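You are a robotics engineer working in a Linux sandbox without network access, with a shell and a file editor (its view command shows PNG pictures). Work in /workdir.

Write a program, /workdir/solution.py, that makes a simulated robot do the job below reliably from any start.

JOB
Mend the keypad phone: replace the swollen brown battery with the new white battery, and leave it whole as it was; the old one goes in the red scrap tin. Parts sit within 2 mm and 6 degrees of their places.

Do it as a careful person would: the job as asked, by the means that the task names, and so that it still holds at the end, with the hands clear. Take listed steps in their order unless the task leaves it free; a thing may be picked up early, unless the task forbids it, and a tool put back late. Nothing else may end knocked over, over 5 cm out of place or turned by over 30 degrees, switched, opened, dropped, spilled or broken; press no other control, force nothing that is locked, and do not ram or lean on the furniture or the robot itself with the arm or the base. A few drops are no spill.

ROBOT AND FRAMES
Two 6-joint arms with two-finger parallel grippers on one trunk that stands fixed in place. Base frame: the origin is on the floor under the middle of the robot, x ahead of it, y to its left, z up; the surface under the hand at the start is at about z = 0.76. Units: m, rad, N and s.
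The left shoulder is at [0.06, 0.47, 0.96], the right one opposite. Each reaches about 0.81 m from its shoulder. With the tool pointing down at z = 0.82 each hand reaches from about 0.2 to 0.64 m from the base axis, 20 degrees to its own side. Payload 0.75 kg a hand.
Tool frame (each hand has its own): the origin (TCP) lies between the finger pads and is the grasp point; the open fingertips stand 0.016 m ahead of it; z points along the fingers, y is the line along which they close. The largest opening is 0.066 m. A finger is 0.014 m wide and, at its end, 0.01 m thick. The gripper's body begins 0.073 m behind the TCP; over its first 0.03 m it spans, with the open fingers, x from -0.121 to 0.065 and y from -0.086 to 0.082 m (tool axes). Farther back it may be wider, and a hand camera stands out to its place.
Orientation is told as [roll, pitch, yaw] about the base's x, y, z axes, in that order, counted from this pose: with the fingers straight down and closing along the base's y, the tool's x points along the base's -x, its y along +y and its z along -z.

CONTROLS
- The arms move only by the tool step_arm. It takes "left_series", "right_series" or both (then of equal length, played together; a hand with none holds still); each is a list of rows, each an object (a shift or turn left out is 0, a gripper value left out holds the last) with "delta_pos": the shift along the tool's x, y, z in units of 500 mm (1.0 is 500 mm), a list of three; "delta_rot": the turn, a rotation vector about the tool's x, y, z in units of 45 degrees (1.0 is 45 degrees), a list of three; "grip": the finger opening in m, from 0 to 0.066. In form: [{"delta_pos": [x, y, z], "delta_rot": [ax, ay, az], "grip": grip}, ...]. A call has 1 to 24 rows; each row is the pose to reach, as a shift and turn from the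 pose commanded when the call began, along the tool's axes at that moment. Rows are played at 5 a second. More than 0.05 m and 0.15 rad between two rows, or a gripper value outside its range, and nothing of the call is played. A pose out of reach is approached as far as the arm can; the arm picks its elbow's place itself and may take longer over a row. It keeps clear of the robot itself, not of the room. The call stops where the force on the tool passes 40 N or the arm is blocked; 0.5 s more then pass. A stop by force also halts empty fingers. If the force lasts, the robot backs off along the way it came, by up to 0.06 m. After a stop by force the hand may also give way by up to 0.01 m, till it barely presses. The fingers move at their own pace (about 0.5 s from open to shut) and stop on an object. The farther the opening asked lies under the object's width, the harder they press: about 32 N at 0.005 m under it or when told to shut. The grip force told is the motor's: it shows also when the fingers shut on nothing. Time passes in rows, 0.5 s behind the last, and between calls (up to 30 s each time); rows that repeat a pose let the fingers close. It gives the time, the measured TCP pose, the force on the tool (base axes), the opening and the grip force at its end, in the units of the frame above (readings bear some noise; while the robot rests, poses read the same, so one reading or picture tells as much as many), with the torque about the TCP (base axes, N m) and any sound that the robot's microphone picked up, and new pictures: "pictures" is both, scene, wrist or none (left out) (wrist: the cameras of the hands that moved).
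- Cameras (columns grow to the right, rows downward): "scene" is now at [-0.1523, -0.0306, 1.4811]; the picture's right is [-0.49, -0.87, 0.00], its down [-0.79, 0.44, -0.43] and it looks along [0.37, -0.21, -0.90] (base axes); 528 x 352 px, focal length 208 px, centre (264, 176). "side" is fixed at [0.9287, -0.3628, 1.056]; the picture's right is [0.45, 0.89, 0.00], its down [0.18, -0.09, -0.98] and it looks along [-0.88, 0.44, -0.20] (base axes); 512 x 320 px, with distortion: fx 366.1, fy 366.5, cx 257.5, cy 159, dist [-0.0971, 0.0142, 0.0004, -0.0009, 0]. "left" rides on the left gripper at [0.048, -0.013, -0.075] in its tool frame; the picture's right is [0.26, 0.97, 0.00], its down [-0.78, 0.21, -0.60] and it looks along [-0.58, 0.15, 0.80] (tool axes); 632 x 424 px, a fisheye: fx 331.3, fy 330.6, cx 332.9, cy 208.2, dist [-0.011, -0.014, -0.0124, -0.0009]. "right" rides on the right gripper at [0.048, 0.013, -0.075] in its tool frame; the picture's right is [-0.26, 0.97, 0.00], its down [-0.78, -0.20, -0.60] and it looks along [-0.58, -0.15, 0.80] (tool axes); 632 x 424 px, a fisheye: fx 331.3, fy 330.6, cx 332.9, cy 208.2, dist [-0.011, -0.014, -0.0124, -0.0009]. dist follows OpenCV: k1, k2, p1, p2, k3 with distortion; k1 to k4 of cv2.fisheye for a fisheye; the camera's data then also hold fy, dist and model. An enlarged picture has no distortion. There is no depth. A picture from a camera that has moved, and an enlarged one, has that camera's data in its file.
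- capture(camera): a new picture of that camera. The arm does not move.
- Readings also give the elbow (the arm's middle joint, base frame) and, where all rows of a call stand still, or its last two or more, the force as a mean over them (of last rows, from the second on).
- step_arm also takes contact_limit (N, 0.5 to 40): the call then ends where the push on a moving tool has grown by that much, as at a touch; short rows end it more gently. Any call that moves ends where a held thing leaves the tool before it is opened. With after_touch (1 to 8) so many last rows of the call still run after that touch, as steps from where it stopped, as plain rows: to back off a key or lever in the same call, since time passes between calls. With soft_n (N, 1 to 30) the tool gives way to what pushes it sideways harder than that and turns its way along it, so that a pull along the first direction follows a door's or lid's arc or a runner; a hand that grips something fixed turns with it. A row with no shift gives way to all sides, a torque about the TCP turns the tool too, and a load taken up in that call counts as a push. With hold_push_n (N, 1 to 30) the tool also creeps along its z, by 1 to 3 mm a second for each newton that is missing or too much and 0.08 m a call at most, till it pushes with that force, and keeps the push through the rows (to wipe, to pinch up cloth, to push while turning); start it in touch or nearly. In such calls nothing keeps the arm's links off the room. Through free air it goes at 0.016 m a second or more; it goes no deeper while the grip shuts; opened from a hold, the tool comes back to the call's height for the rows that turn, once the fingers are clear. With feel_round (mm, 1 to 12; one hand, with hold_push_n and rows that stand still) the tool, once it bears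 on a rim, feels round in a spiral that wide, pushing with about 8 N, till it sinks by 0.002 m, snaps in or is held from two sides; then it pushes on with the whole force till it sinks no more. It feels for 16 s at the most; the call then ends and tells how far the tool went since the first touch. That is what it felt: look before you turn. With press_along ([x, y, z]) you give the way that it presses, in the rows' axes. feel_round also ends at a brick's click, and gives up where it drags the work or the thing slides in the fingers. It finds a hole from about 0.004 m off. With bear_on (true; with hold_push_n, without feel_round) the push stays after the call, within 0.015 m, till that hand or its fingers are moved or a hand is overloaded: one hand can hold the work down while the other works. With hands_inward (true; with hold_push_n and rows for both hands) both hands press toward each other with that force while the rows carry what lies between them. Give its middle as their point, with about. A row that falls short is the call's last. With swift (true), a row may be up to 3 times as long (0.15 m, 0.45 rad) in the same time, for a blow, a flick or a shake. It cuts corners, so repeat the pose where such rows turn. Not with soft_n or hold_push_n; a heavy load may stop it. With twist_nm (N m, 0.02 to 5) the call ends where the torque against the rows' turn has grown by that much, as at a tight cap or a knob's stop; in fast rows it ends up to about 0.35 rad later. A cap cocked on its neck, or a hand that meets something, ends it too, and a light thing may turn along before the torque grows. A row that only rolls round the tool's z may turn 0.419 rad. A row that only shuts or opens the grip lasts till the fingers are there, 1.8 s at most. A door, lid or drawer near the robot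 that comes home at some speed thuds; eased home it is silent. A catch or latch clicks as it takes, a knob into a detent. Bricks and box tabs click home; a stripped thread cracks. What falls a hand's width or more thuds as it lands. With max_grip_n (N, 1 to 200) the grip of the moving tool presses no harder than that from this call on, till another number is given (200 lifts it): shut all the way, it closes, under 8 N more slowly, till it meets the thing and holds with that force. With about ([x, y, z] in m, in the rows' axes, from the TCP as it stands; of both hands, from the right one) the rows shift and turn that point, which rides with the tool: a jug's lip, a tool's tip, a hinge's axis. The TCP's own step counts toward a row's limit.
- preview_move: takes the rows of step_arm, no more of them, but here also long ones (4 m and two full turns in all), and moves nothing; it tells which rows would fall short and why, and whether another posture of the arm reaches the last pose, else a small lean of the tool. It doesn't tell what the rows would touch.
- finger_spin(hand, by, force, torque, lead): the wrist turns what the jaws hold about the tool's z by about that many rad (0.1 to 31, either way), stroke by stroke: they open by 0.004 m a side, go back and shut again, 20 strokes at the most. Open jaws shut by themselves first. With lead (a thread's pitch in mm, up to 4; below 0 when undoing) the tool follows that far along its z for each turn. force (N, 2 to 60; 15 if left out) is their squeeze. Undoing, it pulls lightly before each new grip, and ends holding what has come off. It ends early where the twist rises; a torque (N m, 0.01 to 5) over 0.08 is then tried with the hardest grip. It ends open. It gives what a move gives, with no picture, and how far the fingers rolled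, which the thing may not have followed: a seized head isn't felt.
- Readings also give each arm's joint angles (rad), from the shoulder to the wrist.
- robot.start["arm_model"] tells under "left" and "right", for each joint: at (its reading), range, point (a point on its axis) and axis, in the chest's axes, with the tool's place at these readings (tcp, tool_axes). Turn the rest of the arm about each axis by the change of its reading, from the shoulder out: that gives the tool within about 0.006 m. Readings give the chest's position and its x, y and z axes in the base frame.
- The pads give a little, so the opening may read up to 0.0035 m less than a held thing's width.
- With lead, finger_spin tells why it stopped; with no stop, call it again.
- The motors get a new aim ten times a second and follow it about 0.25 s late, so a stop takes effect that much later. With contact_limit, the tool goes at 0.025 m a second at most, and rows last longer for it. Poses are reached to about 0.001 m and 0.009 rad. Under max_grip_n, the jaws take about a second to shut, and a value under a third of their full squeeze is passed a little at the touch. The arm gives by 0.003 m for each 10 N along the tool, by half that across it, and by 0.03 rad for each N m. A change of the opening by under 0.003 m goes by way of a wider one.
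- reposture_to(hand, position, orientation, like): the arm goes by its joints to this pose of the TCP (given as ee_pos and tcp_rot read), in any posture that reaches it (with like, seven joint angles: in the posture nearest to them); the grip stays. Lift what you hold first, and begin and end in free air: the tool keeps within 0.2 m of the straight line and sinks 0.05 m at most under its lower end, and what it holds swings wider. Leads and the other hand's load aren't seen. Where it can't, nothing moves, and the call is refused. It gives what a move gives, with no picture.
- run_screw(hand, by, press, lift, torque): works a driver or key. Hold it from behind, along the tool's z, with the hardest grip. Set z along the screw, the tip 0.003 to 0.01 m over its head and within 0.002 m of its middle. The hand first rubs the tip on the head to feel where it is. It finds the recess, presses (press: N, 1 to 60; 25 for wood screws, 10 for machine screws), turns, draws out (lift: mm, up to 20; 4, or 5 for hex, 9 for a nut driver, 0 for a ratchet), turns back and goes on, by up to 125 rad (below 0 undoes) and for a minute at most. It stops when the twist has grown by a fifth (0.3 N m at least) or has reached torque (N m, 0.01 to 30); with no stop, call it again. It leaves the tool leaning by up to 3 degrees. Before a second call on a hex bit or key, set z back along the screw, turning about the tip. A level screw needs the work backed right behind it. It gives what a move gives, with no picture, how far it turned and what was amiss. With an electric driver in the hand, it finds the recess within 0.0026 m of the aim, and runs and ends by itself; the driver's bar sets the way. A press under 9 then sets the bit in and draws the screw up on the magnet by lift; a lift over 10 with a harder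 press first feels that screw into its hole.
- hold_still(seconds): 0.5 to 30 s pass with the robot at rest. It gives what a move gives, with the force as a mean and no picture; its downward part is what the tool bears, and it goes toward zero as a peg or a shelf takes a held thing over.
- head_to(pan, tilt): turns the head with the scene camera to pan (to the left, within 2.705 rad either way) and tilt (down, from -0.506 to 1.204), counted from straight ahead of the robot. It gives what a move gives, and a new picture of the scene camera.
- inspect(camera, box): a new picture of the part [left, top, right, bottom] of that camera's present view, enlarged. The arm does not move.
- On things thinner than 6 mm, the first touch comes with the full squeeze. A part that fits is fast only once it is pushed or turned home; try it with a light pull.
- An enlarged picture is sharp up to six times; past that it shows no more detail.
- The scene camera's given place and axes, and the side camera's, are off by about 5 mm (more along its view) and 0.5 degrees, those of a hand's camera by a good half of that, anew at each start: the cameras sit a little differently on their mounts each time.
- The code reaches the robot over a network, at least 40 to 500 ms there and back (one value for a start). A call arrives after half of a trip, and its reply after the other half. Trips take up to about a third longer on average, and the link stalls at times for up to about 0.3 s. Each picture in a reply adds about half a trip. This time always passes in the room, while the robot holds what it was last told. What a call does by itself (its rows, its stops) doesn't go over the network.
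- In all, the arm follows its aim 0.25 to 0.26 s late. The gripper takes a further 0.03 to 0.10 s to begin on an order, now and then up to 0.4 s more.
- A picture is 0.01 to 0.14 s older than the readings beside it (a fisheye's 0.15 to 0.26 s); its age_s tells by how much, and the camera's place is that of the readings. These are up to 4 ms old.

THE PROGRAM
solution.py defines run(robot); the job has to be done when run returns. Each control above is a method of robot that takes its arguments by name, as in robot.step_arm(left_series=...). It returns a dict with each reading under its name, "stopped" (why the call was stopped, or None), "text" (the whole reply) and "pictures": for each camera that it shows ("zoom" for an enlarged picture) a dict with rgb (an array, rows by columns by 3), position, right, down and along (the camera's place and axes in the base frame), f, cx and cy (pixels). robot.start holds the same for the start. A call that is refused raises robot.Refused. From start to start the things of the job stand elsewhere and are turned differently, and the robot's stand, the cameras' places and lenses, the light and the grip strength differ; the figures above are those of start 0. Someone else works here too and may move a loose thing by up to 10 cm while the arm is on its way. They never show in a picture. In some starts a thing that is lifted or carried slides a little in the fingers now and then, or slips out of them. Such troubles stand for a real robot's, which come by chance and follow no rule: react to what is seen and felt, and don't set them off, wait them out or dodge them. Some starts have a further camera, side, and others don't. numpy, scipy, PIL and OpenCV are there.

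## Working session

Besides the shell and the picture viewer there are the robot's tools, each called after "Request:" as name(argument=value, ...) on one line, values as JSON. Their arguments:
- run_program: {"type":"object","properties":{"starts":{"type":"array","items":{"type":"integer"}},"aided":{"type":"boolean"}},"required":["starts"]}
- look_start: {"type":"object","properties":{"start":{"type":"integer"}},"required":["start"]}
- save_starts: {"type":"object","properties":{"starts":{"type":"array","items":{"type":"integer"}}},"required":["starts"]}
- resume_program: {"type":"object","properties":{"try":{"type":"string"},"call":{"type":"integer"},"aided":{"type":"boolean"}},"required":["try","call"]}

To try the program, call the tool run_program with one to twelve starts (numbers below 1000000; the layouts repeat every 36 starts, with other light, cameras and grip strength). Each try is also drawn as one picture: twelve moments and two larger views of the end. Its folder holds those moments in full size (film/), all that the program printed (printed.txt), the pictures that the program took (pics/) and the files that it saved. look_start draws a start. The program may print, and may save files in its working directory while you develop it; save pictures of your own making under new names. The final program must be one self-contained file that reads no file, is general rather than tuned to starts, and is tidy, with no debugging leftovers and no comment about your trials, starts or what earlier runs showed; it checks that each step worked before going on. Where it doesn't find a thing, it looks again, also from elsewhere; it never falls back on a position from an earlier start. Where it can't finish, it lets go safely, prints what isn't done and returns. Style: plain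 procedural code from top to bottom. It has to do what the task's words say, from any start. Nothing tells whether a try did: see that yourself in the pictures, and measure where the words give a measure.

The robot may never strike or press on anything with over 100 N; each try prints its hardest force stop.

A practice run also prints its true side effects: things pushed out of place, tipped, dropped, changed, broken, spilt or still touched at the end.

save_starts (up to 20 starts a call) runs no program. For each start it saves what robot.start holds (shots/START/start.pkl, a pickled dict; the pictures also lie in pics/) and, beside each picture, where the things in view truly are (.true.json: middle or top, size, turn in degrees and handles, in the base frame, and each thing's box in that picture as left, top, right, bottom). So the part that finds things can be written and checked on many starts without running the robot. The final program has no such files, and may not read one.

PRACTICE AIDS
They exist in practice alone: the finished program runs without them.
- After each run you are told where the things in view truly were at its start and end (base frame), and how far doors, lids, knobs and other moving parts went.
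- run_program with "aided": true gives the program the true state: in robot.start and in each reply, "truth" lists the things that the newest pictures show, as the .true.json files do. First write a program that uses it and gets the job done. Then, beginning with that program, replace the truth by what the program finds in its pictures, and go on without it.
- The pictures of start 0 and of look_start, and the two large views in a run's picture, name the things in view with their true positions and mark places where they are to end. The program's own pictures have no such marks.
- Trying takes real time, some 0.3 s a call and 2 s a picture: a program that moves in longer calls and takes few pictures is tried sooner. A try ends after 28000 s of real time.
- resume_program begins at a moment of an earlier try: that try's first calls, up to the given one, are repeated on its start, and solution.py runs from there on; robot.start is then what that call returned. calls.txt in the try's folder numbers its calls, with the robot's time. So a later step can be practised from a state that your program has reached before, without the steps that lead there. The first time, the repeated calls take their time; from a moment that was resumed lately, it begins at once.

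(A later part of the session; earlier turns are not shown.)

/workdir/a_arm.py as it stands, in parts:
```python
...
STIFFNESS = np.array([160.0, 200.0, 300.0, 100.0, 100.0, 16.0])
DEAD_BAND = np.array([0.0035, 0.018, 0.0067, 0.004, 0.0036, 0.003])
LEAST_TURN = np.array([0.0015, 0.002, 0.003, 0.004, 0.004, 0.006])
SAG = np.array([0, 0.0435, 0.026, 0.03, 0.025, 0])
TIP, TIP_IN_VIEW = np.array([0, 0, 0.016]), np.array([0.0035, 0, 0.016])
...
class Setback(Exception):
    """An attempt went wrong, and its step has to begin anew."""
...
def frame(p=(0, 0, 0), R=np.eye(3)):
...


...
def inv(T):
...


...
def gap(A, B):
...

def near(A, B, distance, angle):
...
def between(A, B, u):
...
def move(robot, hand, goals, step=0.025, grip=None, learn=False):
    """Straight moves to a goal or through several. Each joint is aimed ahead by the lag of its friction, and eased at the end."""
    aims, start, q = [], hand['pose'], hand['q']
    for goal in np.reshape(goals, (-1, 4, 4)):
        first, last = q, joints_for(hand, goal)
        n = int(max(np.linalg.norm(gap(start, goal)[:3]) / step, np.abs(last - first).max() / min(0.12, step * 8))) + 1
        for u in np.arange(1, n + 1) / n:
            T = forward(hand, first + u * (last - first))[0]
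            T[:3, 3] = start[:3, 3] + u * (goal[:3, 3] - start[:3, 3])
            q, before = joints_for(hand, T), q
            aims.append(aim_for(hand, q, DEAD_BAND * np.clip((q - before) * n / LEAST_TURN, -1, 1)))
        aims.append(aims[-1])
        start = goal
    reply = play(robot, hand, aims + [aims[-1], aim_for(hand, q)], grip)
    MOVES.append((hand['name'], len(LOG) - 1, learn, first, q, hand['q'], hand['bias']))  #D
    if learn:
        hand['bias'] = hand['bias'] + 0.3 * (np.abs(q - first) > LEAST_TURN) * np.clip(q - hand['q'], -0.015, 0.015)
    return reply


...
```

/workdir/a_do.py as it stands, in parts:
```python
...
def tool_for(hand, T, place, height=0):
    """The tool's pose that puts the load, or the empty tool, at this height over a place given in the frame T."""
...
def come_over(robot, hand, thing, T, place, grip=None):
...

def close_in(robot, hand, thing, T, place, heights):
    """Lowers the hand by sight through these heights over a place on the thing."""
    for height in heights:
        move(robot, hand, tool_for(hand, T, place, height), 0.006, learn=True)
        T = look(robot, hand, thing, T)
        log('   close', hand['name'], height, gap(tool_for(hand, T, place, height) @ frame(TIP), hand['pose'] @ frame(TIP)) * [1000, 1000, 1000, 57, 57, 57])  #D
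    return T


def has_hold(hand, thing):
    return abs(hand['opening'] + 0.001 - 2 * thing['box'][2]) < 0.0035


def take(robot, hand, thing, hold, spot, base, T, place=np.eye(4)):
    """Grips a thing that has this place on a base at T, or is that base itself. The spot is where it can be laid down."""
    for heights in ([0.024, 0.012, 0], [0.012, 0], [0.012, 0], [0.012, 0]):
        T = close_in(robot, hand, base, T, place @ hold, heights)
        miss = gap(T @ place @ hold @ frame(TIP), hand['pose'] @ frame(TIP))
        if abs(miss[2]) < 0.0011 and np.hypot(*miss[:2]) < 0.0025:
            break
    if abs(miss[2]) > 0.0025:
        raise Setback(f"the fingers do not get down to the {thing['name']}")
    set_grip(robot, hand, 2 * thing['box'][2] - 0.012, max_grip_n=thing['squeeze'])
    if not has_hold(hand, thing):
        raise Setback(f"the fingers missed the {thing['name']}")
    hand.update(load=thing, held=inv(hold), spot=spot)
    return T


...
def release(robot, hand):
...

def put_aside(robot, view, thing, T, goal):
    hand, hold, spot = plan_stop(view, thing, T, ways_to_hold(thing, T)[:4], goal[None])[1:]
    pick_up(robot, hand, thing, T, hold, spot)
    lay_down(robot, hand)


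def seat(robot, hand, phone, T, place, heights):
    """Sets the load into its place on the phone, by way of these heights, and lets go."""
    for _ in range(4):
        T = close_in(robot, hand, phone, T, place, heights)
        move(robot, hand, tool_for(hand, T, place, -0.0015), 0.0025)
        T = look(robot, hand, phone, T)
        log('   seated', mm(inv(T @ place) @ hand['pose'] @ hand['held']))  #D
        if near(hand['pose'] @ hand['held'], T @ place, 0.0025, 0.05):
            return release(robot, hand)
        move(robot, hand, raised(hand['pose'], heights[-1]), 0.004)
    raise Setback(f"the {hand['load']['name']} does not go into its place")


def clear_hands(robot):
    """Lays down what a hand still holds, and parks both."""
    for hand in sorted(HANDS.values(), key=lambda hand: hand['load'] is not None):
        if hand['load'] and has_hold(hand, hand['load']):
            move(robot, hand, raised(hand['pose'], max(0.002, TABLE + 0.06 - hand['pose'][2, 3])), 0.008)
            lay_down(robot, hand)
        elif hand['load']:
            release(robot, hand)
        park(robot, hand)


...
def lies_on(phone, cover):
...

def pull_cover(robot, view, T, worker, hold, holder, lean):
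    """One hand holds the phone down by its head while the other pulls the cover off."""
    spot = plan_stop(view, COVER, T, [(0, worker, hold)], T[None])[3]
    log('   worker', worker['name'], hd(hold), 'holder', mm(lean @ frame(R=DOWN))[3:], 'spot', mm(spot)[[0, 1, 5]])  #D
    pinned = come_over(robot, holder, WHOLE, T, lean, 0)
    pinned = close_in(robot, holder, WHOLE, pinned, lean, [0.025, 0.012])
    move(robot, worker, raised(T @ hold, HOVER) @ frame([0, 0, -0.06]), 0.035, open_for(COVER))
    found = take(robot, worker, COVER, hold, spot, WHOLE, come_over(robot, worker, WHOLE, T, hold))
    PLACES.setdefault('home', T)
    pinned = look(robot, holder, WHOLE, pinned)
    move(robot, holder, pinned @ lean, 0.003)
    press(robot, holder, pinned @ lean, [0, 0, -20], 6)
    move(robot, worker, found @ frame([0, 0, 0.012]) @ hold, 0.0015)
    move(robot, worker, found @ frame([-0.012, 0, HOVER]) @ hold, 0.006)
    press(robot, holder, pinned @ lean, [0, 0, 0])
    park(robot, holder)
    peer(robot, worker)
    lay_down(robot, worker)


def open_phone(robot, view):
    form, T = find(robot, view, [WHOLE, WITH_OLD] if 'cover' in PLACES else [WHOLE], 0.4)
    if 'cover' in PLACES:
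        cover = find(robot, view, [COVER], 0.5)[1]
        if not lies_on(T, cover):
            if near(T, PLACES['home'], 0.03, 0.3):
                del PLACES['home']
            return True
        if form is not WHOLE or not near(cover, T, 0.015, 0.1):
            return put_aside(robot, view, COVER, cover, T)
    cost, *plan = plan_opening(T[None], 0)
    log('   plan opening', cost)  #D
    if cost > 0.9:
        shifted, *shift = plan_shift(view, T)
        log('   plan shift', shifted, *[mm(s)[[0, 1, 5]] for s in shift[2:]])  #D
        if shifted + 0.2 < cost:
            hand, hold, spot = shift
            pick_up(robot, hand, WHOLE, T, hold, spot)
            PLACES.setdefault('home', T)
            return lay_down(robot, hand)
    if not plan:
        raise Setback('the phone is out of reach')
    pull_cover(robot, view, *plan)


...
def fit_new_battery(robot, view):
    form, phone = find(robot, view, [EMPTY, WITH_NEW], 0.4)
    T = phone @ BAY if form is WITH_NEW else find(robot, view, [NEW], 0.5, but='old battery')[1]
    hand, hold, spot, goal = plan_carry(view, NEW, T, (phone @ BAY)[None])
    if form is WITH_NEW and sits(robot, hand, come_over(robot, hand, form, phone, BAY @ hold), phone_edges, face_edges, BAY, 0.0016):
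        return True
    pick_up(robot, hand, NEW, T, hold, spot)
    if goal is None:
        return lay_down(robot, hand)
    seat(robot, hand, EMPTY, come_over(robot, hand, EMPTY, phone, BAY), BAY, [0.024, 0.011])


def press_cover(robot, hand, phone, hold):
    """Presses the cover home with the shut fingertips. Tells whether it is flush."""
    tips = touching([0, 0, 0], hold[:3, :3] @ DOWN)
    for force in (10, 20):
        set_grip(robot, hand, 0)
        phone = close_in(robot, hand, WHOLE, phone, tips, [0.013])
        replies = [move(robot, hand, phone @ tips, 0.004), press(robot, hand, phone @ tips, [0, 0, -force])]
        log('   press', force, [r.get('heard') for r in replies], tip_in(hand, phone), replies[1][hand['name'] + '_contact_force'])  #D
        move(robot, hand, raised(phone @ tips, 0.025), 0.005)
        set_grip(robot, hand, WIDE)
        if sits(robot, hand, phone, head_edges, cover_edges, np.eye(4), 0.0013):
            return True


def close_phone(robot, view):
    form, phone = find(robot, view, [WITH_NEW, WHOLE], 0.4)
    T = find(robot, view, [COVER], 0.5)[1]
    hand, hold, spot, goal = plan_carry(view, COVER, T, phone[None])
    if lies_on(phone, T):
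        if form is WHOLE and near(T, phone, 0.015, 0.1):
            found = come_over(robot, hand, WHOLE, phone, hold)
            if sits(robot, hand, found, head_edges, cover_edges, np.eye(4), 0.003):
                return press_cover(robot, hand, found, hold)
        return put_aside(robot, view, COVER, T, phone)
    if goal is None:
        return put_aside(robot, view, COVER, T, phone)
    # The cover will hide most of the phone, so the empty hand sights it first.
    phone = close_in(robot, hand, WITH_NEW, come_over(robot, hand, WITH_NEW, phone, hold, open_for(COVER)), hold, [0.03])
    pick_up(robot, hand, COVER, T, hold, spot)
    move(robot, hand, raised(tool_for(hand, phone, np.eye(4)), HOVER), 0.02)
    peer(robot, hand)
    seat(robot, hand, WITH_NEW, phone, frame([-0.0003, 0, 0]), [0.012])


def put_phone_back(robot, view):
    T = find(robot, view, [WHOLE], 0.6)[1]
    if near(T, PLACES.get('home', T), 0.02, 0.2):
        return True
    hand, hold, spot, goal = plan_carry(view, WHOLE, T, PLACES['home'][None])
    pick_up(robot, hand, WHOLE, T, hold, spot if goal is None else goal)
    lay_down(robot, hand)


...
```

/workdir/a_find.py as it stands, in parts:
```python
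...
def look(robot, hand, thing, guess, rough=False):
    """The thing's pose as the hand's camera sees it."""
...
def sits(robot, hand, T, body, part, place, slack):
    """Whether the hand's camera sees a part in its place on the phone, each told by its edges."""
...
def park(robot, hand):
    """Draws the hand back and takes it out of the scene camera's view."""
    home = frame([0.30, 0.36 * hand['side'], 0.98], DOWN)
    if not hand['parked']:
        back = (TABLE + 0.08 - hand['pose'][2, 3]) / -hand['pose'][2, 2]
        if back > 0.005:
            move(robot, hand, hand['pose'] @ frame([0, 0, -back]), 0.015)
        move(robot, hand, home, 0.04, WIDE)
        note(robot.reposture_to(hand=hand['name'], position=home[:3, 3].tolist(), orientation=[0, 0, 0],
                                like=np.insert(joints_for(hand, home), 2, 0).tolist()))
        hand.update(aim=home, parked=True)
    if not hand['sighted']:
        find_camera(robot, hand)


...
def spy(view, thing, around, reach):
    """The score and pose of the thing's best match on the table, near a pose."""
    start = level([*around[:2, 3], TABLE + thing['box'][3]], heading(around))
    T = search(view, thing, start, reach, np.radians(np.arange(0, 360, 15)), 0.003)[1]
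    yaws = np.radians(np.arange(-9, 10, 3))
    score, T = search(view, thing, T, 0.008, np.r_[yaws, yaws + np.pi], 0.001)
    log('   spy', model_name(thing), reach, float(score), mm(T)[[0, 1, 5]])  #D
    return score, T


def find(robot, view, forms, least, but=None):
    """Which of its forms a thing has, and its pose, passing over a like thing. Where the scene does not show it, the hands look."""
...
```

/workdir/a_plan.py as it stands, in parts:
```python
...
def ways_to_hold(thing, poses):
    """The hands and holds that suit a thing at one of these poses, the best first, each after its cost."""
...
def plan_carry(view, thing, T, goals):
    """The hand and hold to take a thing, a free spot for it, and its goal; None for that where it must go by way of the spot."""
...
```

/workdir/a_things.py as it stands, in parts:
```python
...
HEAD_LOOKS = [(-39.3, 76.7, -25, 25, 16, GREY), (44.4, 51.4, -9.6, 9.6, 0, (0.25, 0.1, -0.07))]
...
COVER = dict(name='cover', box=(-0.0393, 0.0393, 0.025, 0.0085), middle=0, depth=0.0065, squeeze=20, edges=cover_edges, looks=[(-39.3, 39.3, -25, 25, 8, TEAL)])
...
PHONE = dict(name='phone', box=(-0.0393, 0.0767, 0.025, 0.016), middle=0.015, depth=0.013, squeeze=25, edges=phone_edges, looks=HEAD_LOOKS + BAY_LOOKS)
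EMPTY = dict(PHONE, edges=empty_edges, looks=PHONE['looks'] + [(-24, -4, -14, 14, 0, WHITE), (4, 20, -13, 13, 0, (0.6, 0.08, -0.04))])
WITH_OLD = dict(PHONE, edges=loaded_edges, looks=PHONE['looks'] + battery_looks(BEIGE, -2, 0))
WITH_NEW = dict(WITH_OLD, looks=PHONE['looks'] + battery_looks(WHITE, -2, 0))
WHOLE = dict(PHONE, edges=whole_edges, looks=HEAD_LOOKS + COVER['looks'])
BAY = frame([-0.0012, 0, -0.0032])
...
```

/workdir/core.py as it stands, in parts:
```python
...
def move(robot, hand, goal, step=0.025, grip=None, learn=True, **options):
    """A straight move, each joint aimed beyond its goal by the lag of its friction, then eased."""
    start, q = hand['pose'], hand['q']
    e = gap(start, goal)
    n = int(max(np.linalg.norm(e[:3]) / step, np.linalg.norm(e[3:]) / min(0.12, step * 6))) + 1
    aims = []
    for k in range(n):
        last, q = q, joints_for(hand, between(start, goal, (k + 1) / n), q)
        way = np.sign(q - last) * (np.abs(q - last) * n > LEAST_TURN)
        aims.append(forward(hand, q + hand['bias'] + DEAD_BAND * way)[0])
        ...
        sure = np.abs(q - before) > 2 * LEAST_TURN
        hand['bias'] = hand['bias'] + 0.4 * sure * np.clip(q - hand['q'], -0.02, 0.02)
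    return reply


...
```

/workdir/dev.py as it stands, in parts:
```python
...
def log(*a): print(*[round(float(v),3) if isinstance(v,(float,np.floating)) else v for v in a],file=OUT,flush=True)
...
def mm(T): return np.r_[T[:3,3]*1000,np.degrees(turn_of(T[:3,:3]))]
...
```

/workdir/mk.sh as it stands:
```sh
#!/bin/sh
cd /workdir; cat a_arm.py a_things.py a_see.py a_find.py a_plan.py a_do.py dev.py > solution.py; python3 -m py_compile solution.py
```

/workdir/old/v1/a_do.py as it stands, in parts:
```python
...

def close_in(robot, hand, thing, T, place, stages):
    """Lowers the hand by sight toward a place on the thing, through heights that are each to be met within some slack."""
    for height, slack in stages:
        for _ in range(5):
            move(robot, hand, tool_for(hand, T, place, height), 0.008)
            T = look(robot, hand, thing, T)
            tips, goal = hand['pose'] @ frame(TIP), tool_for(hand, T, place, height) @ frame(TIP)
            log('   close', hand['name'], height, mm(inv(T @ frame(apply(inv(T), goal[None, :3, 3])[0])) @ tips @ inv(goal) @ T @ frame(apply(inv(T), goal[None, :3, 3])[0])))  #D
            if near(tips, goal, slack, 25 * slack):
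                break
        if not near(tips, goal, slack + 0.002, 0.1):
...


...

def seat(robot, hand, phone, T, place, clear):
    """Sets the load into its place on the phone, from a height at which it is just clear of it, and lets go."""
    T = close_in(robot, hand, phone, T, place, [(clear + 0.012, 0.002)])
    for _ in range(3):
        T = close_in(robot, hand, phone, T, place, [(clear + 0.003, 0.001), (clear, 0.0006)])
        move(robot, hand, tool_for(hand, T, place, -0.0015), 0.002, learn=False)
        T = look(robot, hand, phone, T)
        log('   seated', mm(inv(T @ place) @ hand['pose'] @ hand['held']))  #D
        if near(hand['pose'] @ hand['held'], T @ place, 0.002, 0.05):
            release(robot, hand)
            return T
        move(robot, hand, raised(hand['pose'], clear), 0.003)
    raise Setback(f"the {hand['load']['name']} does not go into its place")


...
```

```bash
cd /workdir && python3 - <<'EOF'
s=open('a_arm.py').read()
s=s.replace("[0.0035, 0.018, 0.0067, 0.004, 0.0036, 0.003]","[0.003, 0.02, 0.0065, 0.0035, 0.0036, 0.004]")
s=s.replace("SAG = np.array([0, 0.0435, 0.026, 0.03, 0.025, 0])","SAG = np.array([0, 0.047, 0, 0.06, 0.04, 0])")
s=s.replace("hand['bias'] + 0.3 *","hand['bias'] + 0.65 *").replace("-0.015, 0.015)","-0.02, 0.02)")
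open('a_arm.py','w').write(s)

s=open('a_things.py').read()
s=s.replace("WHOLE = dict(PHONE, edges=whole_edges, looks=HEAD_LOOKS + COVER['looks'])","WHOLE = dict(PHONE, edges=whole_edges, looks=HEAD_LOOKS + COVER['looks'], weight=0.75)")
open('a_things.py','w').write(s)

s=open('a_find.py').read()
s=s.replace("    return score, T\n\n\ndef find","    return score * thing.get('weight', 1), T\n\n\ndef find")
s=s.replace("hand.update(aim=home, parked=True)","hand.update(aim=between(home, hand['pose'], 0.5), parked=True)")
open('a_find.py','w').write(s)

s=open('a_do.py').read()
a=s.index("def close_in"); b=s.index("def has_hold")
s=s[:a]+'''def close_in(robot, hand, thing, T, place, stages):
    """Lowers the hand toward a place on the thing, and looks again after each stage: a height, or several in a row."""
    for heights in stages:
        move(robot, hand, [tool_for(hand, T, place, height) for height in np.atleast_1d(heights)], 0.006, learn=True)
        T = look(robot, hand, thing, T)
        log('   close', hand['name'], heights, gap(tool_for(hand, T, place, np.atleast_1d(heights)[-1]) @ frame(TIP), hand['pose'] @ frame(TIP)) * [1000, 1000, 1000, 57, 57, 57])  #D
    return T


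'''+s[b:]
s=s.replace('''    for heights in ([0.024, 0.012, 0], [0.012, 0], [0.012, 0], [0.012, 0]):
        T = close_in(robot, hand, base, T, place @ hold, heights)''','''    for stages in [[0.028, 0.014, 0]] + [[(0.016, 0)]] * 4:
        T = close_in(robot, hand, base, T, place @ hold, stages)''')
a=s.index("def seat("); b=s.index("def clear_hands")
s=s[:a]+'''def seat(robot, hand, phone, T, place, clear):
    """Sets the load into its place on the phone from a height at which it is just clear of it, and lets go."""
    for _ in range(4):
        T = close_in(robot, hand, phone, T, place, [(clear + 0.016, clear)])
        move(robot, hand, tool_for(hand, T, place, -0.0015), 0.0025)
        T = look(robot, hand, phone, T)
        log('   seated', mm(inv(T @ place) @ hand['pose'] @ hand['held']))  #D
        if near(hand['pose'] @ hand['held'], T @ place, 0.0025, 0.05):
            return release(robot, hand)
    raise Setback(f"the {hand['load']['name']} does not go into its place")


'''+s[b:]
s=s.replace("[0.025, 0.012])","[0.028, 0.013])")
s=s.replace('''def pull_cover''','''def is_closed(robot, phone, slack):
    """Looks whether the cover sits square on the phone. If so, gives the hand that looked, its hold and the phone's pose."""
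    _, hand, hold = ways_to_hold(COVER, phone)[0]
    phone = come_over(robot, hand, COVER, phone, hold)
    return (hand, hold, phone) if sits(robot, hand, phone, head_edges, cover_edges, np.eye(4), slack) else None


def pull_cover''')
s=s.replace('''        if not lies_on(T, cover):
            if near''','''        if form is WITH_OLD and not lies_on(T, cover):
            if near''')
s=s.replace('''        if form is not WHOLE or not near(cover, T, 0.015, 0.1):
            return put_aside(robot, view, COVER, cover, T)
''','''        if form is WITH_OLD or not is_closed(robot, T, 0.002):
            return put_aside(robot, view, COVER, cover, T)
        clear_hands(robot)
''')
s=s.replace('''    seat(robot, hand, EMPTY, come_over(robot, hand, EMPTY, phone, BAY), BAY, [0.024, 0.011])''','''    phone = close_in(robot, hand, EMPTY, come_over(robot, hand, EMPTY, phone, BAY), BAY, [0.028])
    seat(robot, hand, EMPTY, phone, BAY, 0.011)''')
s=s.replace("def press_cover(robot, hand, phone, hold):","def press_cover(robot, hand, hold, phone):")
s=s.replace("tips, [0.013])","tips, [(0.04, 0.026), 0.013])")
a=s.index("    hand, hold, spot, goal = plan_carry(view, COVER, T, phone[None])"); b=s.index("    # The cover will hide")
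s=s[:a]+'''    closed = form is WHOLE and is_closed(robot, phone, 0.003)
    if closed:
        return press_cover(robot, *closed)
    hand, hold, spot, goal = plan_carry(view, COVER, T, phone[None])
    if goal is None or form is WHOLE or lies_on(phone, T):
        return put_aside(robot, view, COVER, T, phone)
'''+s[b:]
s=s.replace("frame([-0.0003, 0, 0]), [0.012])","frame([-0.0003, 0, 0]), 0.012)")
s=s.replace("T = find(robot, view, [WHOLE], 0.6)[1]","T = find(robot, view, [WHOLE], 0.4)[1]")
s=s.replace('''def put_aside(robot, view, thing, T, goal):
''','''def put_aside(robot, view, thing, T, goal):
    clear_hands(robot)
''')
open('a_do.py','w').write(s)
EOF
./mk.sh
```

```text
(no output)
```

Request:
run_program(starts=[18,0,5,1], aided=true)

```text
start 18: the program ran to its end; ended at 382 s after 163 calls; force stops 0; side effects: none; picture: runs/032_start18/film.png
truly, at the start (base frame, m): black keypad phone middle [0.339, -0.015, 0.768], turned -86.0 degrees; new white battery middle [0.425, 0.17, 0.765], turned -162.0 degrees; teal battery cover middle [0.32, -0.016, 0.772], turned -86.0 degrees; tin top [0.372, -0.133, 0.764], turned -94.0 degrees; red scrap tin middle [0.372, -0.133, 0.774], turned -94.0 degrees; battery rest middle [0.429, 0.103, 0.766], turned -113.0 degrees; power bank button middle [0.614, -0.095, 0.779], slid to -0.0 (shut 0.0, open 0.002); charging board middle [0.55, 0.04, 0.763], turned -86.0 degrees; cordless soldering iron middle [0.693, -0.165, 0.786], turned 0.0 degrees; soldering iron rest middle [0.674, -0.165, 0.774], turned 0.0 degrees; red opened phone middle [0.535, 0.37, 0.764], turned -90.0 degrees; wireless power bank middle [0.695, -0.07, 0.769], turned -90.0 degrees; hot plate dial middle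 [0.685, 0.222, 0.788], turned to -50.0 degrees (shut -50.0, open 50.0)
truly, at the end (base frame, m): black keypad phone middle [0.334, -0.018, 0.768], turned -86.0 degrees; new white battery middle [0.314, -0.019, 0.77], turned -86.0 degrees; teal battery cover middle [0.316, -0.019, 0.772], turned -86.0 degrees; swollen brown battery middle [0.373, -0.132, 0.767], turned -162.0 degrees; tin top [0.372, -0.133, 0.764], turned -94.0 degrees; red opened phone middle [0.535, 0.37, 0.764], turned -90.0 degrees; red scrap tin middle [0.372, -0.133, 0.774], turned -94.0 degrees; battery rest middle [0.429, 0.103, 0.766], turned -113.0 degrees; hot plate power button middle [0.693, 0.348, 0.791], slid to -0.0 (shut 0.0, open 0.002); gold back cover middle [0.68, 0.455, 0.763], turned -4.0 degrees
truly, parts that move: power bank button slides from 0 (shut) to 2 (open) mm: -0 at the start, -0 to -0 on the way, -0 at the end; hot plate dial turns from -50 (shut) to 50 (open) degrees: -50 at the start, -50 to -50 on the way, -50 at the end; hot plate power button slides from 0 (shut) to 2 (open) mm: -0 at the start, -0 to -0 on the way, -0 at the end; charger power button slides from 0 (shut) to 2 (open) mm: -0 at the start, -0 to -0 on the way, -0 at the end; charger lid turns from 0 (shut) to 105 (open) degrees: -0 at the start, -0 to -0 on the way, -0 at the end; soldering iron power button slides from 0 (shut) to 2 (open) mm: -0 at the start, -0 to -0 on the way, -0 at the end
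The phone is mended.

start 0: the program ran to its end; ended at 365 s after 172 calls; force stops 0; side effects: none; picture: runs/032_start0/film.png
truly, at the start (base frame, m): black keypad phone middle [0.432, -0.051, 0.768], turned -119.0 degrees; new white battery middle [0.302, -0.066, 0.763], turned 111.0 degrees; teal battery cover middle [0.415, -0.042, 0.772], turned -119.0 degrees; tin top [0.342, -0.183, 0.764], turned -106.0 degrees; red scrap tin middle [0.342, -0.183, 0.774], turned -106.0 degrees; battery rest middle [0.295, 0.046, 0.766], turned -96.0 degrees; power bank button middle [0.614, -0.145, 0.779], slid to -0.0 (shut 0.0, open 0.002); charging board middle [0.55, -0.01, 0.763], turned -86.0 degrees; cordless soldering iron middle [0.692, -0.215, 0.786], turned 0.0 degrees; red opened phone middle [0.535, 0.32, 0.764], turned -90.0 degrees; soldering iron rest middle [0.674, -0.215, 0.774], turned 0.0 degrees; wireless power bank middle [0.695, -0.12, 0.769], turned -90.0 degrees; charger power button middle [0.677, -0.032, 0.785], slid to -0.0 (shut 0.0, open 0.002); hot plate dial middle [0.685, 0.172, 0.788], turned to -50.0 degrees (shut -50.0, open 50.0)
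truly, at the end (base frame, m): black keypad phone middle [0.434, -0.046, 0.768], turned -119.0 degrees; new white battery middle [0.417, -0.036, 0.77], turned -119.0 degrees; teal battery cover middle [0.418, -0.037, 0.772], turned -119.0 degrees; swollen brown battery middle [0.348, -0.183, 0.767], turned 163.0 degrees; tin top [0.348, -0.184, 0.764], turned -107.0 degrees; red scrap tin middle [0.348, -0.184, 0.774], turned -107.0 degrees; red opened phone middle [0.535, 0.32, 0.764], turned -90.0 degrees; battery rest middle [0.295, 0.046, 0.766], turned -96.0 degrees; soldering iron power button middle [0.625, -0.215, 0.796], slid to -0.0 (shut 0.0, open 0.002); power bank button middle [0.614, -0.145, 0.779], slid to -0.0 (shut 0.0, open 0.002); cordless soldering iron middle [0.692, -0.215, 0.786], turned 0.0 degrees; hot plate power button middle [0.693, 0.298, 0.791], slid to -0.0 (shut 0.0, open 0.002); gold back cover middle [0.68, 0.405, 0.763], turned -4.0 degrees
truly, parts that move: power bank button slides from 0 (shut) to 2 (open) mm: -0 at the start, -0 to -0 on the way, -0 at the end; charger power button slides from 0 (shut) to 2 (open) mm: -0 at the start, -0 to -0 on the way, -0 at the end; hot plate dial turns from -50 (shut) to 50 (open) degrees: -50 at the start, -50 to -50 on the way, -50 at the end; hot plate power button slides from 0 (shut) to 2 (open) mm: -0 at the start, -0 to -0 on the way, -0 at the end; soldering iron power button slides from 0 (shut) to 2 (open) mm: -0 at the start, -0 to -0 on the way, -0 at the end; charger lid turns from 0 (shut) to 105 (open) degrees: -0 at the start, -0 to -0 on the way, -0 at the end
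Setback: the cover is not where it was
The phone is mended.

start 5: the program ran to its end; ended at 698 s after 301 calls; force stops 0; side effects: none; picture: runs/032_start5/film.png
truly, at the start (base frame, m): black keypad phone middle [0.424, -0.063, 0.768], turned -96.0 degrees; new white battery middle [0.473, 0.147, 0.763], turned -133.0 degrees; teal battery cover middle [0.406, -0.061, 0.772], turned -96.0 degrees; tin top [0.477, -0.191, 0.764], turned -106.0 degrees; red scrap tin middle [0.477, -0.191, 0.774], turned -106.0 degrees; battery rest middle [0.551, -0.015, 0.766], turned -96.0 degrees; charging board middle [0.65, -0.01, 0.763], turned -86.0 degrees; red opened phone middle [0.635, 0.32, 0.764], turned -90.0 degrees
truly, at the end (base frame, m): black keypad phone middle [0.433, -0.035, 0.768], turned -4.0 degrees; new white battery middle [0.395, -0.122, 0.763], turned 78.0 degrees; teal battery cover middle [0.351, -0.057, 0.764], turned 17.0 degrees; swollen brown battery middle [0.483, -0.187, 0.767], turned -13.0 degrees; tin top [0.479, -0.192, 0.764], turned -106.0 degrees; red scrap tin middle [0.479, -0.192, 0.774], turned -106.0 degrees; red opened phone middle [0.635, 0.32, 0.764], turned -90.0 degrees
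truly, parts that move: power bank button slides from 0 (shut) to 2 (open) mm: -0 at the start, -0 to -0 on the way, -0 at the end; soldering iron power button slides from 0 (shut) to 2 (open) mm: -0 at the start, -0 to -0 on the way, -0 at the end; charger lid turns from 0 (shut) to 105 (open) degrees: -0 at the start, -0 to -0 on the way, -0 at the end; hot plate dial turns from -50 (shut) to 50 (open) degrees: -50 at the start, -50 to -50 on the way, -50 at the end; charger power button slides from 0 (shut) to 2 (open) mm: -0 at the start, -0 to -0 on the way, -0 at the end; hot plate power button slides from 0 (shut) to 2 (open) mm: -0 at the start, -0 to -0 on the way, -0 at the end
Setback: the right arm stopped short: stopped in row 9 (right hand): the held thing left the tool; the commanded pose is now the measured one
Setback: the new battery is not where it was
Setback: the new battery does not go into its place
Setback: the right arm stopped short: stopped in row 9 (right hand): the held thing left the tool; the commanded pose is now the measured one
Setback: the right arm stopped short: stopped in row 7 (right hand): the held thing left the tool; the commanded pose is now the measured one
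Setback: the new battery is out of reach
Setback: the new battery is not where it was
Setback: the new battery is not where it was
Setback: the new battery is not where it was
Setback: the new battery is not where it was
Setback: the new battery is not where it was
Setback: the new battery is not where it was
Not done: fitting the new battery, closing the cover, putting the phone back

start 1: the program ran to its end; ended at 576 s after 263 calls; force stops 0; side effects: none; picture: runs/032_start1/film.png
truly, at the start (base frame, m): black keypad phone middle [0.436, 0.109, 0.768], turned -104.0 degrees; new white battery middle [0.313, -0.134, 0.763], turned 70.0 degrees; teal battery cover middle [0.418, 0.114, 0.772], turned -104.0 degrees; tin top [0.468, -0.162, 0.764], turned -121.0 degrees; red opened phone middle [0.585, 0.27, 0.764], turned -90.0 degrees; red scrap tin middle [0.468, -0.162, 0.774], turned -121.0 degrees; battery rest middle [0.484, -0.001, 0.766], turned -107.0 degrees; charging board middle [0.6, -0.06, 0.763], turned -86.0 degrees
truly, at the end (base frame, m): black keypad phone middle [0.436, 0.103, 0.768], turned -106.0 degrees; new white battery middle [0.416, 0.108, 0.77], turned -106.0 degrees; teal battery cover middle [0.418, 0.108, 0.771], turned -106.0 degrees; swollen brown battery middle [0.467, -0.163, 0.767], turned -6.0 degrees; tin top [0.468, -0.162, 0.764], turned -121.0 degrees; red scrap tin middle [0.468, -0.162, 0.774], turned -121.0 degrees; red opened phone middle [0.585, 0.27, 0.764], turned -90.0 degrees; power bank button middle [0.664, -0.195, 0.779], slid to -0.0 (shut 0.0, open 0.002)
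truly, parts that move: power bank button slides from 0 (shut) to 2 (open) mm: -0 at the start, -0 to -0 on the way, -0 at the end; soldering iron power button slides from 0 (shut) to 2 (open) mm: -0 at the start, -0 to -0 on the way, -0 at the end; hot plate dial turns from -50 (shut) to 50 (open) degrees: -50 at the start, -50 to -50 on the way, -50 at the end; hot plate power button slides from 0 (shut) to 2 (open) mm: -0 at the start, -0 to -0 on the way, -0 at the end; charger power button slides from 0 (shut) to 2 (open) mm: -0 at the start, -0 to -0 on the way, -0 at the end; charger lid turns from 0 (shut) to 105 (open) degrees: -0 at the start, -0 to -0 on the way, -0 at the end
Setback: the new battery does not go into its place
The phone is mended.
```

```bash
cd /workdir; cat > ot.sh <<'EOF'
#!/bin/sh
# ot.sh run from to : compact log
grep -v "TIN 0\| 0.02 \|truth red\|^eye" runs/$1/out.txt | sed -n "$2,$3p" | cut -c1-${4:-135}
EOF
chmod +x ot.sh; grep -v "TIN 0\| 0.02 \|truth red\|^eye" runs/032_start5/out.txt | grep -n "^[a-zA-Z]" | cut -c1-80 | head -50
```

```text
1:open_phone call 0
15:open_phone call 27
38:open_phone call 67
46:scrap_old_battery call 72
63:SETBACK the right arm stopped short: stopped in row 9 (right hand): the held 
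64:scrap_old_battery call 87
86:scrap_old_battery call 113
95:fit_new_battery call 118
107:SETBACK the new battery is not where it was
108:fit_new_battery call 124
129:fit_new_battery call 154
176:SETBACK the new battery does not go into its place
177:fit_new_battery call 191
196:SETBACK the right arm stopped short: stopped in row 9 (right hand): the held
197:fit_new_battery call 218
220:SETBACK the right arm stopped short: stopped in row 7 (right hand): the held
221:fit_new_battery call 245
230:SETBACK the new battery is out of reach
231:fit_new_battery call 255
242:SETBACK the new battery is not where it was
243:fit_new_battery call 263
253:SETBACK the new battery is not where it was
254:fit_new_battery call 270
264:SETBACK the new battery is not where it was
265:fit_new_battery call 277
275:SETBACK the new battery is not where it was
276:fit_new_battery call 284
286:SETBACK the new battery is not where it was
287:fit_new_battery call 291
297:SETBACK the new battery is not where it was
```

```bash
cd /workdir && ./ot.sh 032_start5 129 255
```

```text
fit_new_battery call 154
      truth black keypad phone [0.428, -0.036, 0.768] 85.0 0
      truth new white battery [0.351, 0.043, 0.763] 27.0 0
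      truth teal battery cover [0.351, -0.057, 0.764] 108.0 0
      truth swollen brown battery [0.483, -0.187, 0.767] 77.0 0
   spy EMPTY 0.28 0.805 [435.9  -53.09  81.  ]
   spy WITH_NEW 0.28 0.72 [437.   -52.36  81.  ]
   spy NEW 0.28 0.144 [ 507.3  -186.84   84.  ]
   plan new battery direct 0.124 right n-0.30 stop 1.027 left n-0.00
   seen 39 call 161 NEW 0.875 d [-11.69   4.37  -0.72  -1.65   3.79  -0.66]
   seen 40 call 163 NEW 0.8 d [-0.51 -1.11 -1.64 -0.37 -0.19 -0.29]
   close right 0.028 [1.88 3.65 8.43 0.54 0.15 0.41]
   seen 41 call 165 NEW 0.742 d [ 1.19  0.32  0.32 -0.17 -0.08 -0.26]
   close right 0.014 [-0.35  1.11 -0.8   0.37 -0.06  0.72]
   seen 42 call 167 NEW 0.758 d [ 0.4   0.23 -0.05 -0.03 -0.06 -0.08]
   close right 0 [-0.01 -0.89  0.18  0.03 -0.04  0.16]
   seen 43 call 171 NEW 0.72 d [ 0.84 -0.27 -0.57 -0.02 -0.34 -1.05]
   seen 44 call 173 NEW 0.903 d [ 0.17 -0.08 -0.18  0.19  0.34 -0.09]
   seen 45 call 173 EMPTY 0.7 d [-3.62 10.06 -0.11  1.4   2.14  3.08]
   seen 46 call 175 NEW 0.857 d [-0.    0.01  0.01 -0.07 -0.06  0.02]
   seen 47 call 175 EMPTY 0.74 d [-0.81 -1.13  0.2  -0.4  -1.31 -0.14]
   close right 0.028 [-2.21  2.26  1.61 -1.29  0.62  0.15]
   seen 48 call 177 NEW 0.913 d [ 0.01 -0.02 -0.01 -0.02  0.   -0.  ]
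   seen 49 call 177 EMPTY 0.804 d [ 0.91  0.08 -0.42  0.09 -0.22 -0.  ]
   close right (0.027, 0.011) [-0.9  -1.32  0.9  -0.23  0.   -0.13]
   seen 50 call 179 NEW 0.722 d [0.74 0.82 2.7  1.34 1.45 2.03]
   seen 51 call 179 EMPTY 0.688 d [-2.73 -0.65 -0.08 -0.1  -0.54 -0.1 ]
   seated [ 3.31 -0.17  3.04  1.27  2.01  2.01]
   seen 52 call 181 NEW 1.0 d [-4.   -0.42 -1.08 -1.13  2.44 -1.28]
   seen 53 call 181 EMPTY 0.928 d [ 1.78 -0.16 -0.58  0.08  0.23  0.44]
   close right (0.027, 0.011) [ 1.37 -6.73 -1.69 -2.51 -1.03 -1.72]
   seen 54 call 183 NEW 1.0 d [-0.03  0.    0.05 -0.27  0.12 -0.04]
   seen 55 call 183 EMPTY 0.855 d [ 0.86 -0.13  0.38  0.03  0.13 -0.  ]
   seated [ 1.56 -3.58  4.15 -0.89 -0.75 -0.15]
   seen 56 call 185 NEW 0.462 d [ 3.07 -0.16 -0.26  0.23 -0.34  0.31]
   seen 57 call 185 NEW 0.902 d [ 4.79 -0.39 -5.67 -1.32  7.79 -1.11]
   seen 58 call 185 EMPTY 0.856 d [-0.09 -0.07  0.53 -0.04  0.08  0.07]
   close right (0.027, 0.011) [ 0.94  4.02 -6.77 -7.74 -0.61 -1.11]
   seen 59 call 187 NEW 0.67 d [-2.6   0.88  0.7   1.95 -1.54  2.57]
   seen 60 call 187 EMPTY 0.814 d [ 1.02 -1.57 -0.02  0.09 -0.18 -0.  ]
   seated [-2.89  0.    2.42  1.49 -1.5   2.46]
   seen 61 call 189 NEW 0.766 d [-5.05 -0.25  1.02 -0.32  3.38 -0.21]
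   seen 62 call 189 EMPTY 0.871 d [-0.61 -1.86  0.06 -0.08 -0.02  0.89]
   close right (0.027, 0.011) [ 0.6  -3.29  2.24 -3.32 -0.27 -0.94]
   seen 63 call 191 NEW 1.0 d [ 2.79 -0.24 -0.47 -0.62 -0.48 -0.85]
   seen 64 call 191 EMPTY 0.864 d [ 1.78  0.09 -0.62  0.14 -0.11 -0.05]
   seated [ 1.33 -3.3   4.06 -1.05 -0.61 -1.39]
SETBACK the new battery does not go into its place
fit_new_battery call 191
   lags [-1.81 -0.52  0.05  1.81  4.66]
      truth black keypad phone [0.433, -0.035, 0.768] 86.0 0
      truth new white battery [0.332, -0.146, 0.763] 5.0 0
      truth teal battery cover [0.351, -0.057, 0.764] 108.0 0
      truth swollen brown battery [0.483, -0.187, 0.767] 77.0 0
   spy EMPTY 0.28 0.832 [440.88 -53.39  81.  ]
   spy WITH_NEW 0.28 0.747 [441.19 -51.42  81.  ]
   spy NEW 0.28 0.145 [ 507.3  -186.84   84.  ]
   plan new battery direct 0.037 right n-0.15 stop 0.38 right n-0.00
   seen 65 call 207 NEW 0.9 d [-11.77  -2.57  -0.53  -2.18   2.92  -0.7 ]
   seen 66 call 209 NEW 0.783 d [ 0.9  -0.75 -0.58 -0.29  0.05 -0.21]
   close right 0.028 [-2.28  0.34  2.74  0.17  0.31  0.03]
   seen 67 call 211 NEW 0.775 d [ 0.03  0.03  0.21 -0.15 -0.11 -0.13]
   close right 0.014 [0.23 0.44 0.54 0.18 0.09 0.24]
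   seen 68 call 213 NEW 0.767 d [ 0.71  0.29 -0.38  0.   -0.11 -0.21]
   close right 0 [-1.38  1.24  0.28  0.04  0.41  0.25]
   seen 69 call 217 NEW 0.848 d [ 1.37 -0.25 -0.38  0.07 -0.5  -0.86]
   call 218 step_arm stopped in row 9 (right hand): the held thing left the tool; the commanded pose is now the measured one
SETBACK the right arm stopped short: stopped in row 9 (right hand): the held thing left the tool; the commanded pose is now the measure
fit_new_battery call 218
      truth black keypad phone [0.433, -0.035, 0.768] 86.0 0
      truth new white battery [0.383, -0.107, 0.767] 9.0 13
      truth teal battery cover [0.351, -0.057, 0.764] 107.0 0
      truth swollen brown battery [0.483, -0.187, 0.767] 77.0 0
   spy EMPTY 0.28 0.796 [441.03 -52.41  81.  ]
   spy WITH_NEW 0.28 0.72 [441.61 -50.65  81.  ]
   spy NEW 0.28 0.146 [ 507.3  -186.84   84.  ]
   plan new battery direct 0.037 right n-0.15 stop 0.2 right n-0.00
   seen 70 call 226 NEW 0.992 d [-16.42   1.14   4.29  12.09   0.81  -3.02]
   seen 71 call 228 NEW 1.0 d [-1.05  0.42 -0.95  0.33  0.41  0.17]
   close right 0.028 [ 2.73 -0.05  2.28 -0.07 -0.8  -0.18]
   seen 72 call 230 NEW 1.0 d [ 0.14 -0.25 -0.04  0.14  0.12 -0.01]
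   seen 73 call 232 NEW 0.992 d [ 0.22  0.68  0.17  0.13 -0.01  0.01]
   seen 74 call 234 NEW 1.0 d [ 0.49  0.08  0.3   0.03 -0.04  0.02]
   close right (0.016, 0) [ 1.2   0.52  1.19 -0.11 -0.12 -0.29]
   seen 75 call 236 NEW 0.992 d [-0.45 -1.08 -0.73 -0.07  0.15 -0.12]
   close right (0.016, 0) [-1.52  0.22  1.26 -0.05  0.16 -0.42]
   close right (0.016, 0) [ 0.8  -1.25  1.3   0.1  -0.04 -0.49]
   seen 77 call 240 NEW 1.0 d [ 0.6   0.22 -0.05  0.04 -0.05 -0.05]
   close right (0.016, 0) [ 0.04 -0.58  1.25  0.01  0.08 -0.6 ]
   seen 78 call 244 NEW 1.0 d [-0.18  0.03 -1.59  0.03 -0.12  0.04]
   call 245 step_arm stopped in row 7 (right hand): the held thing left the tool; the commanded pose is now the measured one
SETBACK the right arm stopped short: stopped in row 7 (right hand): the held thing left the tool; the commanded pose is now the measure
fit_new_battery call 245
      truth black keypad phone [0.433, -0.035, 0.768] 86.0 0
      truth new white battery [0.395, -0.122, 0.763] 168.0 180
      truth teal battery cover [0.351, -0.057, 0.764] 107.0 0
      truth swollen brown battery [0.483, -0.187, 0.767] 77.0 0
   spy EMPTY 0.28 0.835 [441.03 -52.41  81.  ]
   spy WITH_NEW 0.28 0.748 [441.19 -51.42  81.  ]
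   spy NEW 0.28 0.142 [ 507.3  -186.84   84.  ]
   spy NEW 0.28 0.64 [591.9 -25.7 -99. ]
SETBACK the new battery is out of reach
fit_new_battery call 255
      truth black keypad phone [0.433, -0.035, 0.768] 86.0 0
      truth new white battery [0.395, -0.122, 0.763] 168.0 180
      truth teal battery cover [0.351, -0.057, 0.764] 107.0 0
      truth swollen brown battery [0.483, -0.187, 0.767] 77.0 0
   spy EMPTY 0.28 0.835 [441.03 -52.41  81.  ]
   spy WITH_NEW 0.28 0.748 [441.19 -51.42  81.  ]
   spy NEW 0.28 0.142 [ 507.3  -186.84   84.  ]
   spy NEW 0.28 0.637 [352.3  -35.75  12.  ]
   plan new battery direct 0.037 right n-0.15 stop 0.307 right n-0.00
   seen 79 call 263 NEW 0.478 d [ -6.07  -1.85   3.02  -0.5  -13.37   3.71]
SETBACK the new battery is not where it was
fit_new_battery call 263
      truth black keypad phone [0.433, -0.035, 0.768] 86.0 0
      truth new white battery [0.395, -0.122, 0.763] 168.0 180
      truth teal battery cover [0.351, -0.057, 0.764] 107.0 0
      truth swollen brown battery [0.483, -0.187, 0.767] 77.0 0
   spy EMPTY 0.28 0.834 [441.03 -52.41  81.  ]
   spy WITH_NEW 0.28 0.748 [441.19 -51.42  81.  ]
   spy NEW 0.28 0.141 [ 507.3  -186.84   84.  ]
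   plan new battery direct 0.037 right n-0.15 stop 0.322 right n-0.00
   seen 80 call 270 NEW 0.464 d [-16.25   1.53   7.97  -0.78  -1.72   0.73]
SETBACK the new battery is not where it was
fit_new_battery call 270
      truth black keypad phone [0.433, -0.035, 0.768] 86.0 0
```

View /workdir/runs/032_start5/film.png

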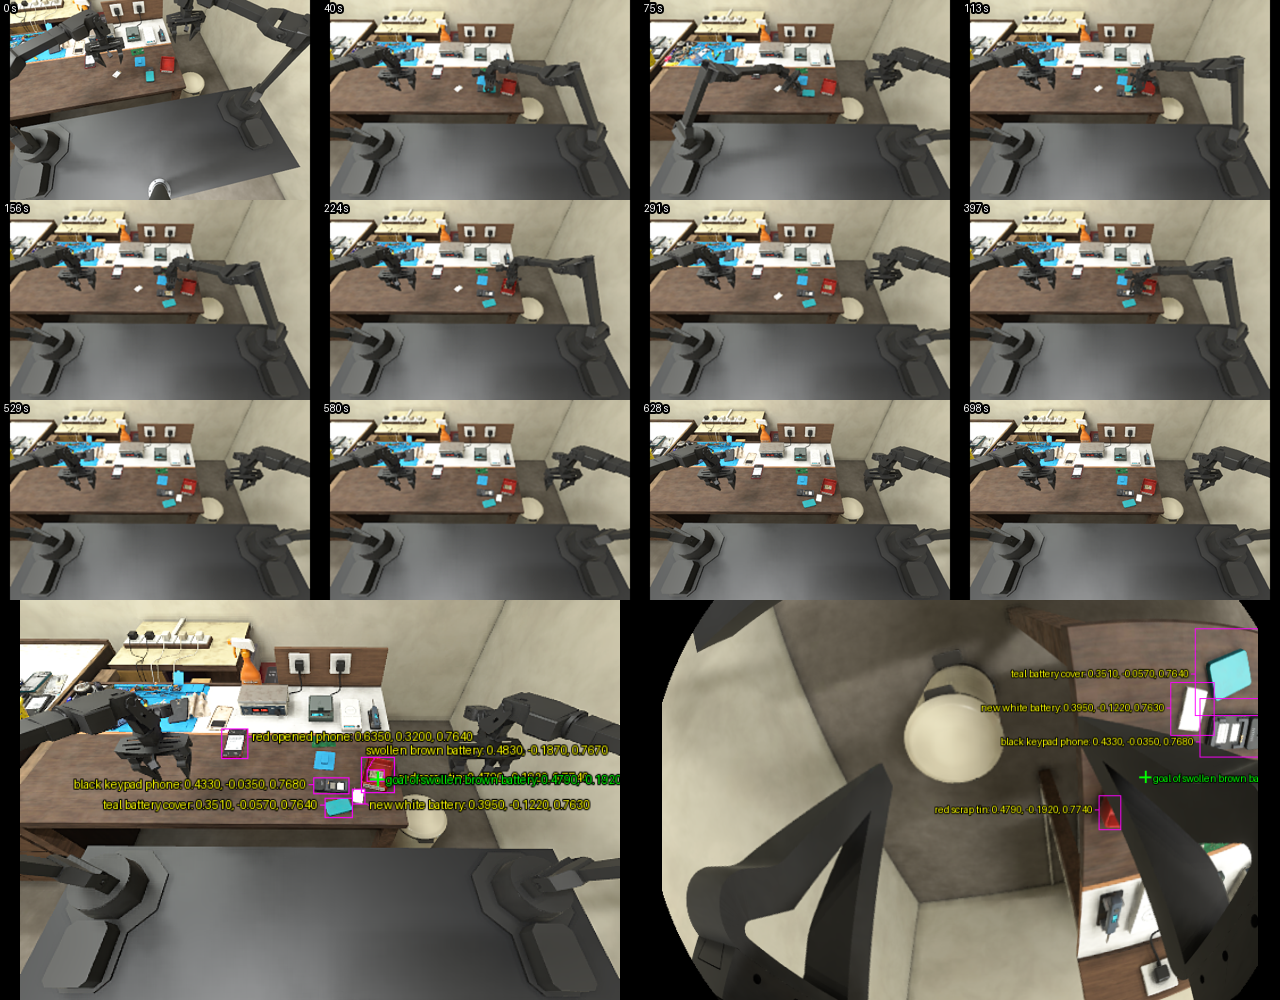

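```bash
cd /workdir && python3 mont.py 3 0.8 $(for i in 48 50 52 54 57 59; do echo runs/032_start5/seen0$i.jpg; done)
```

```text
(no output)
```

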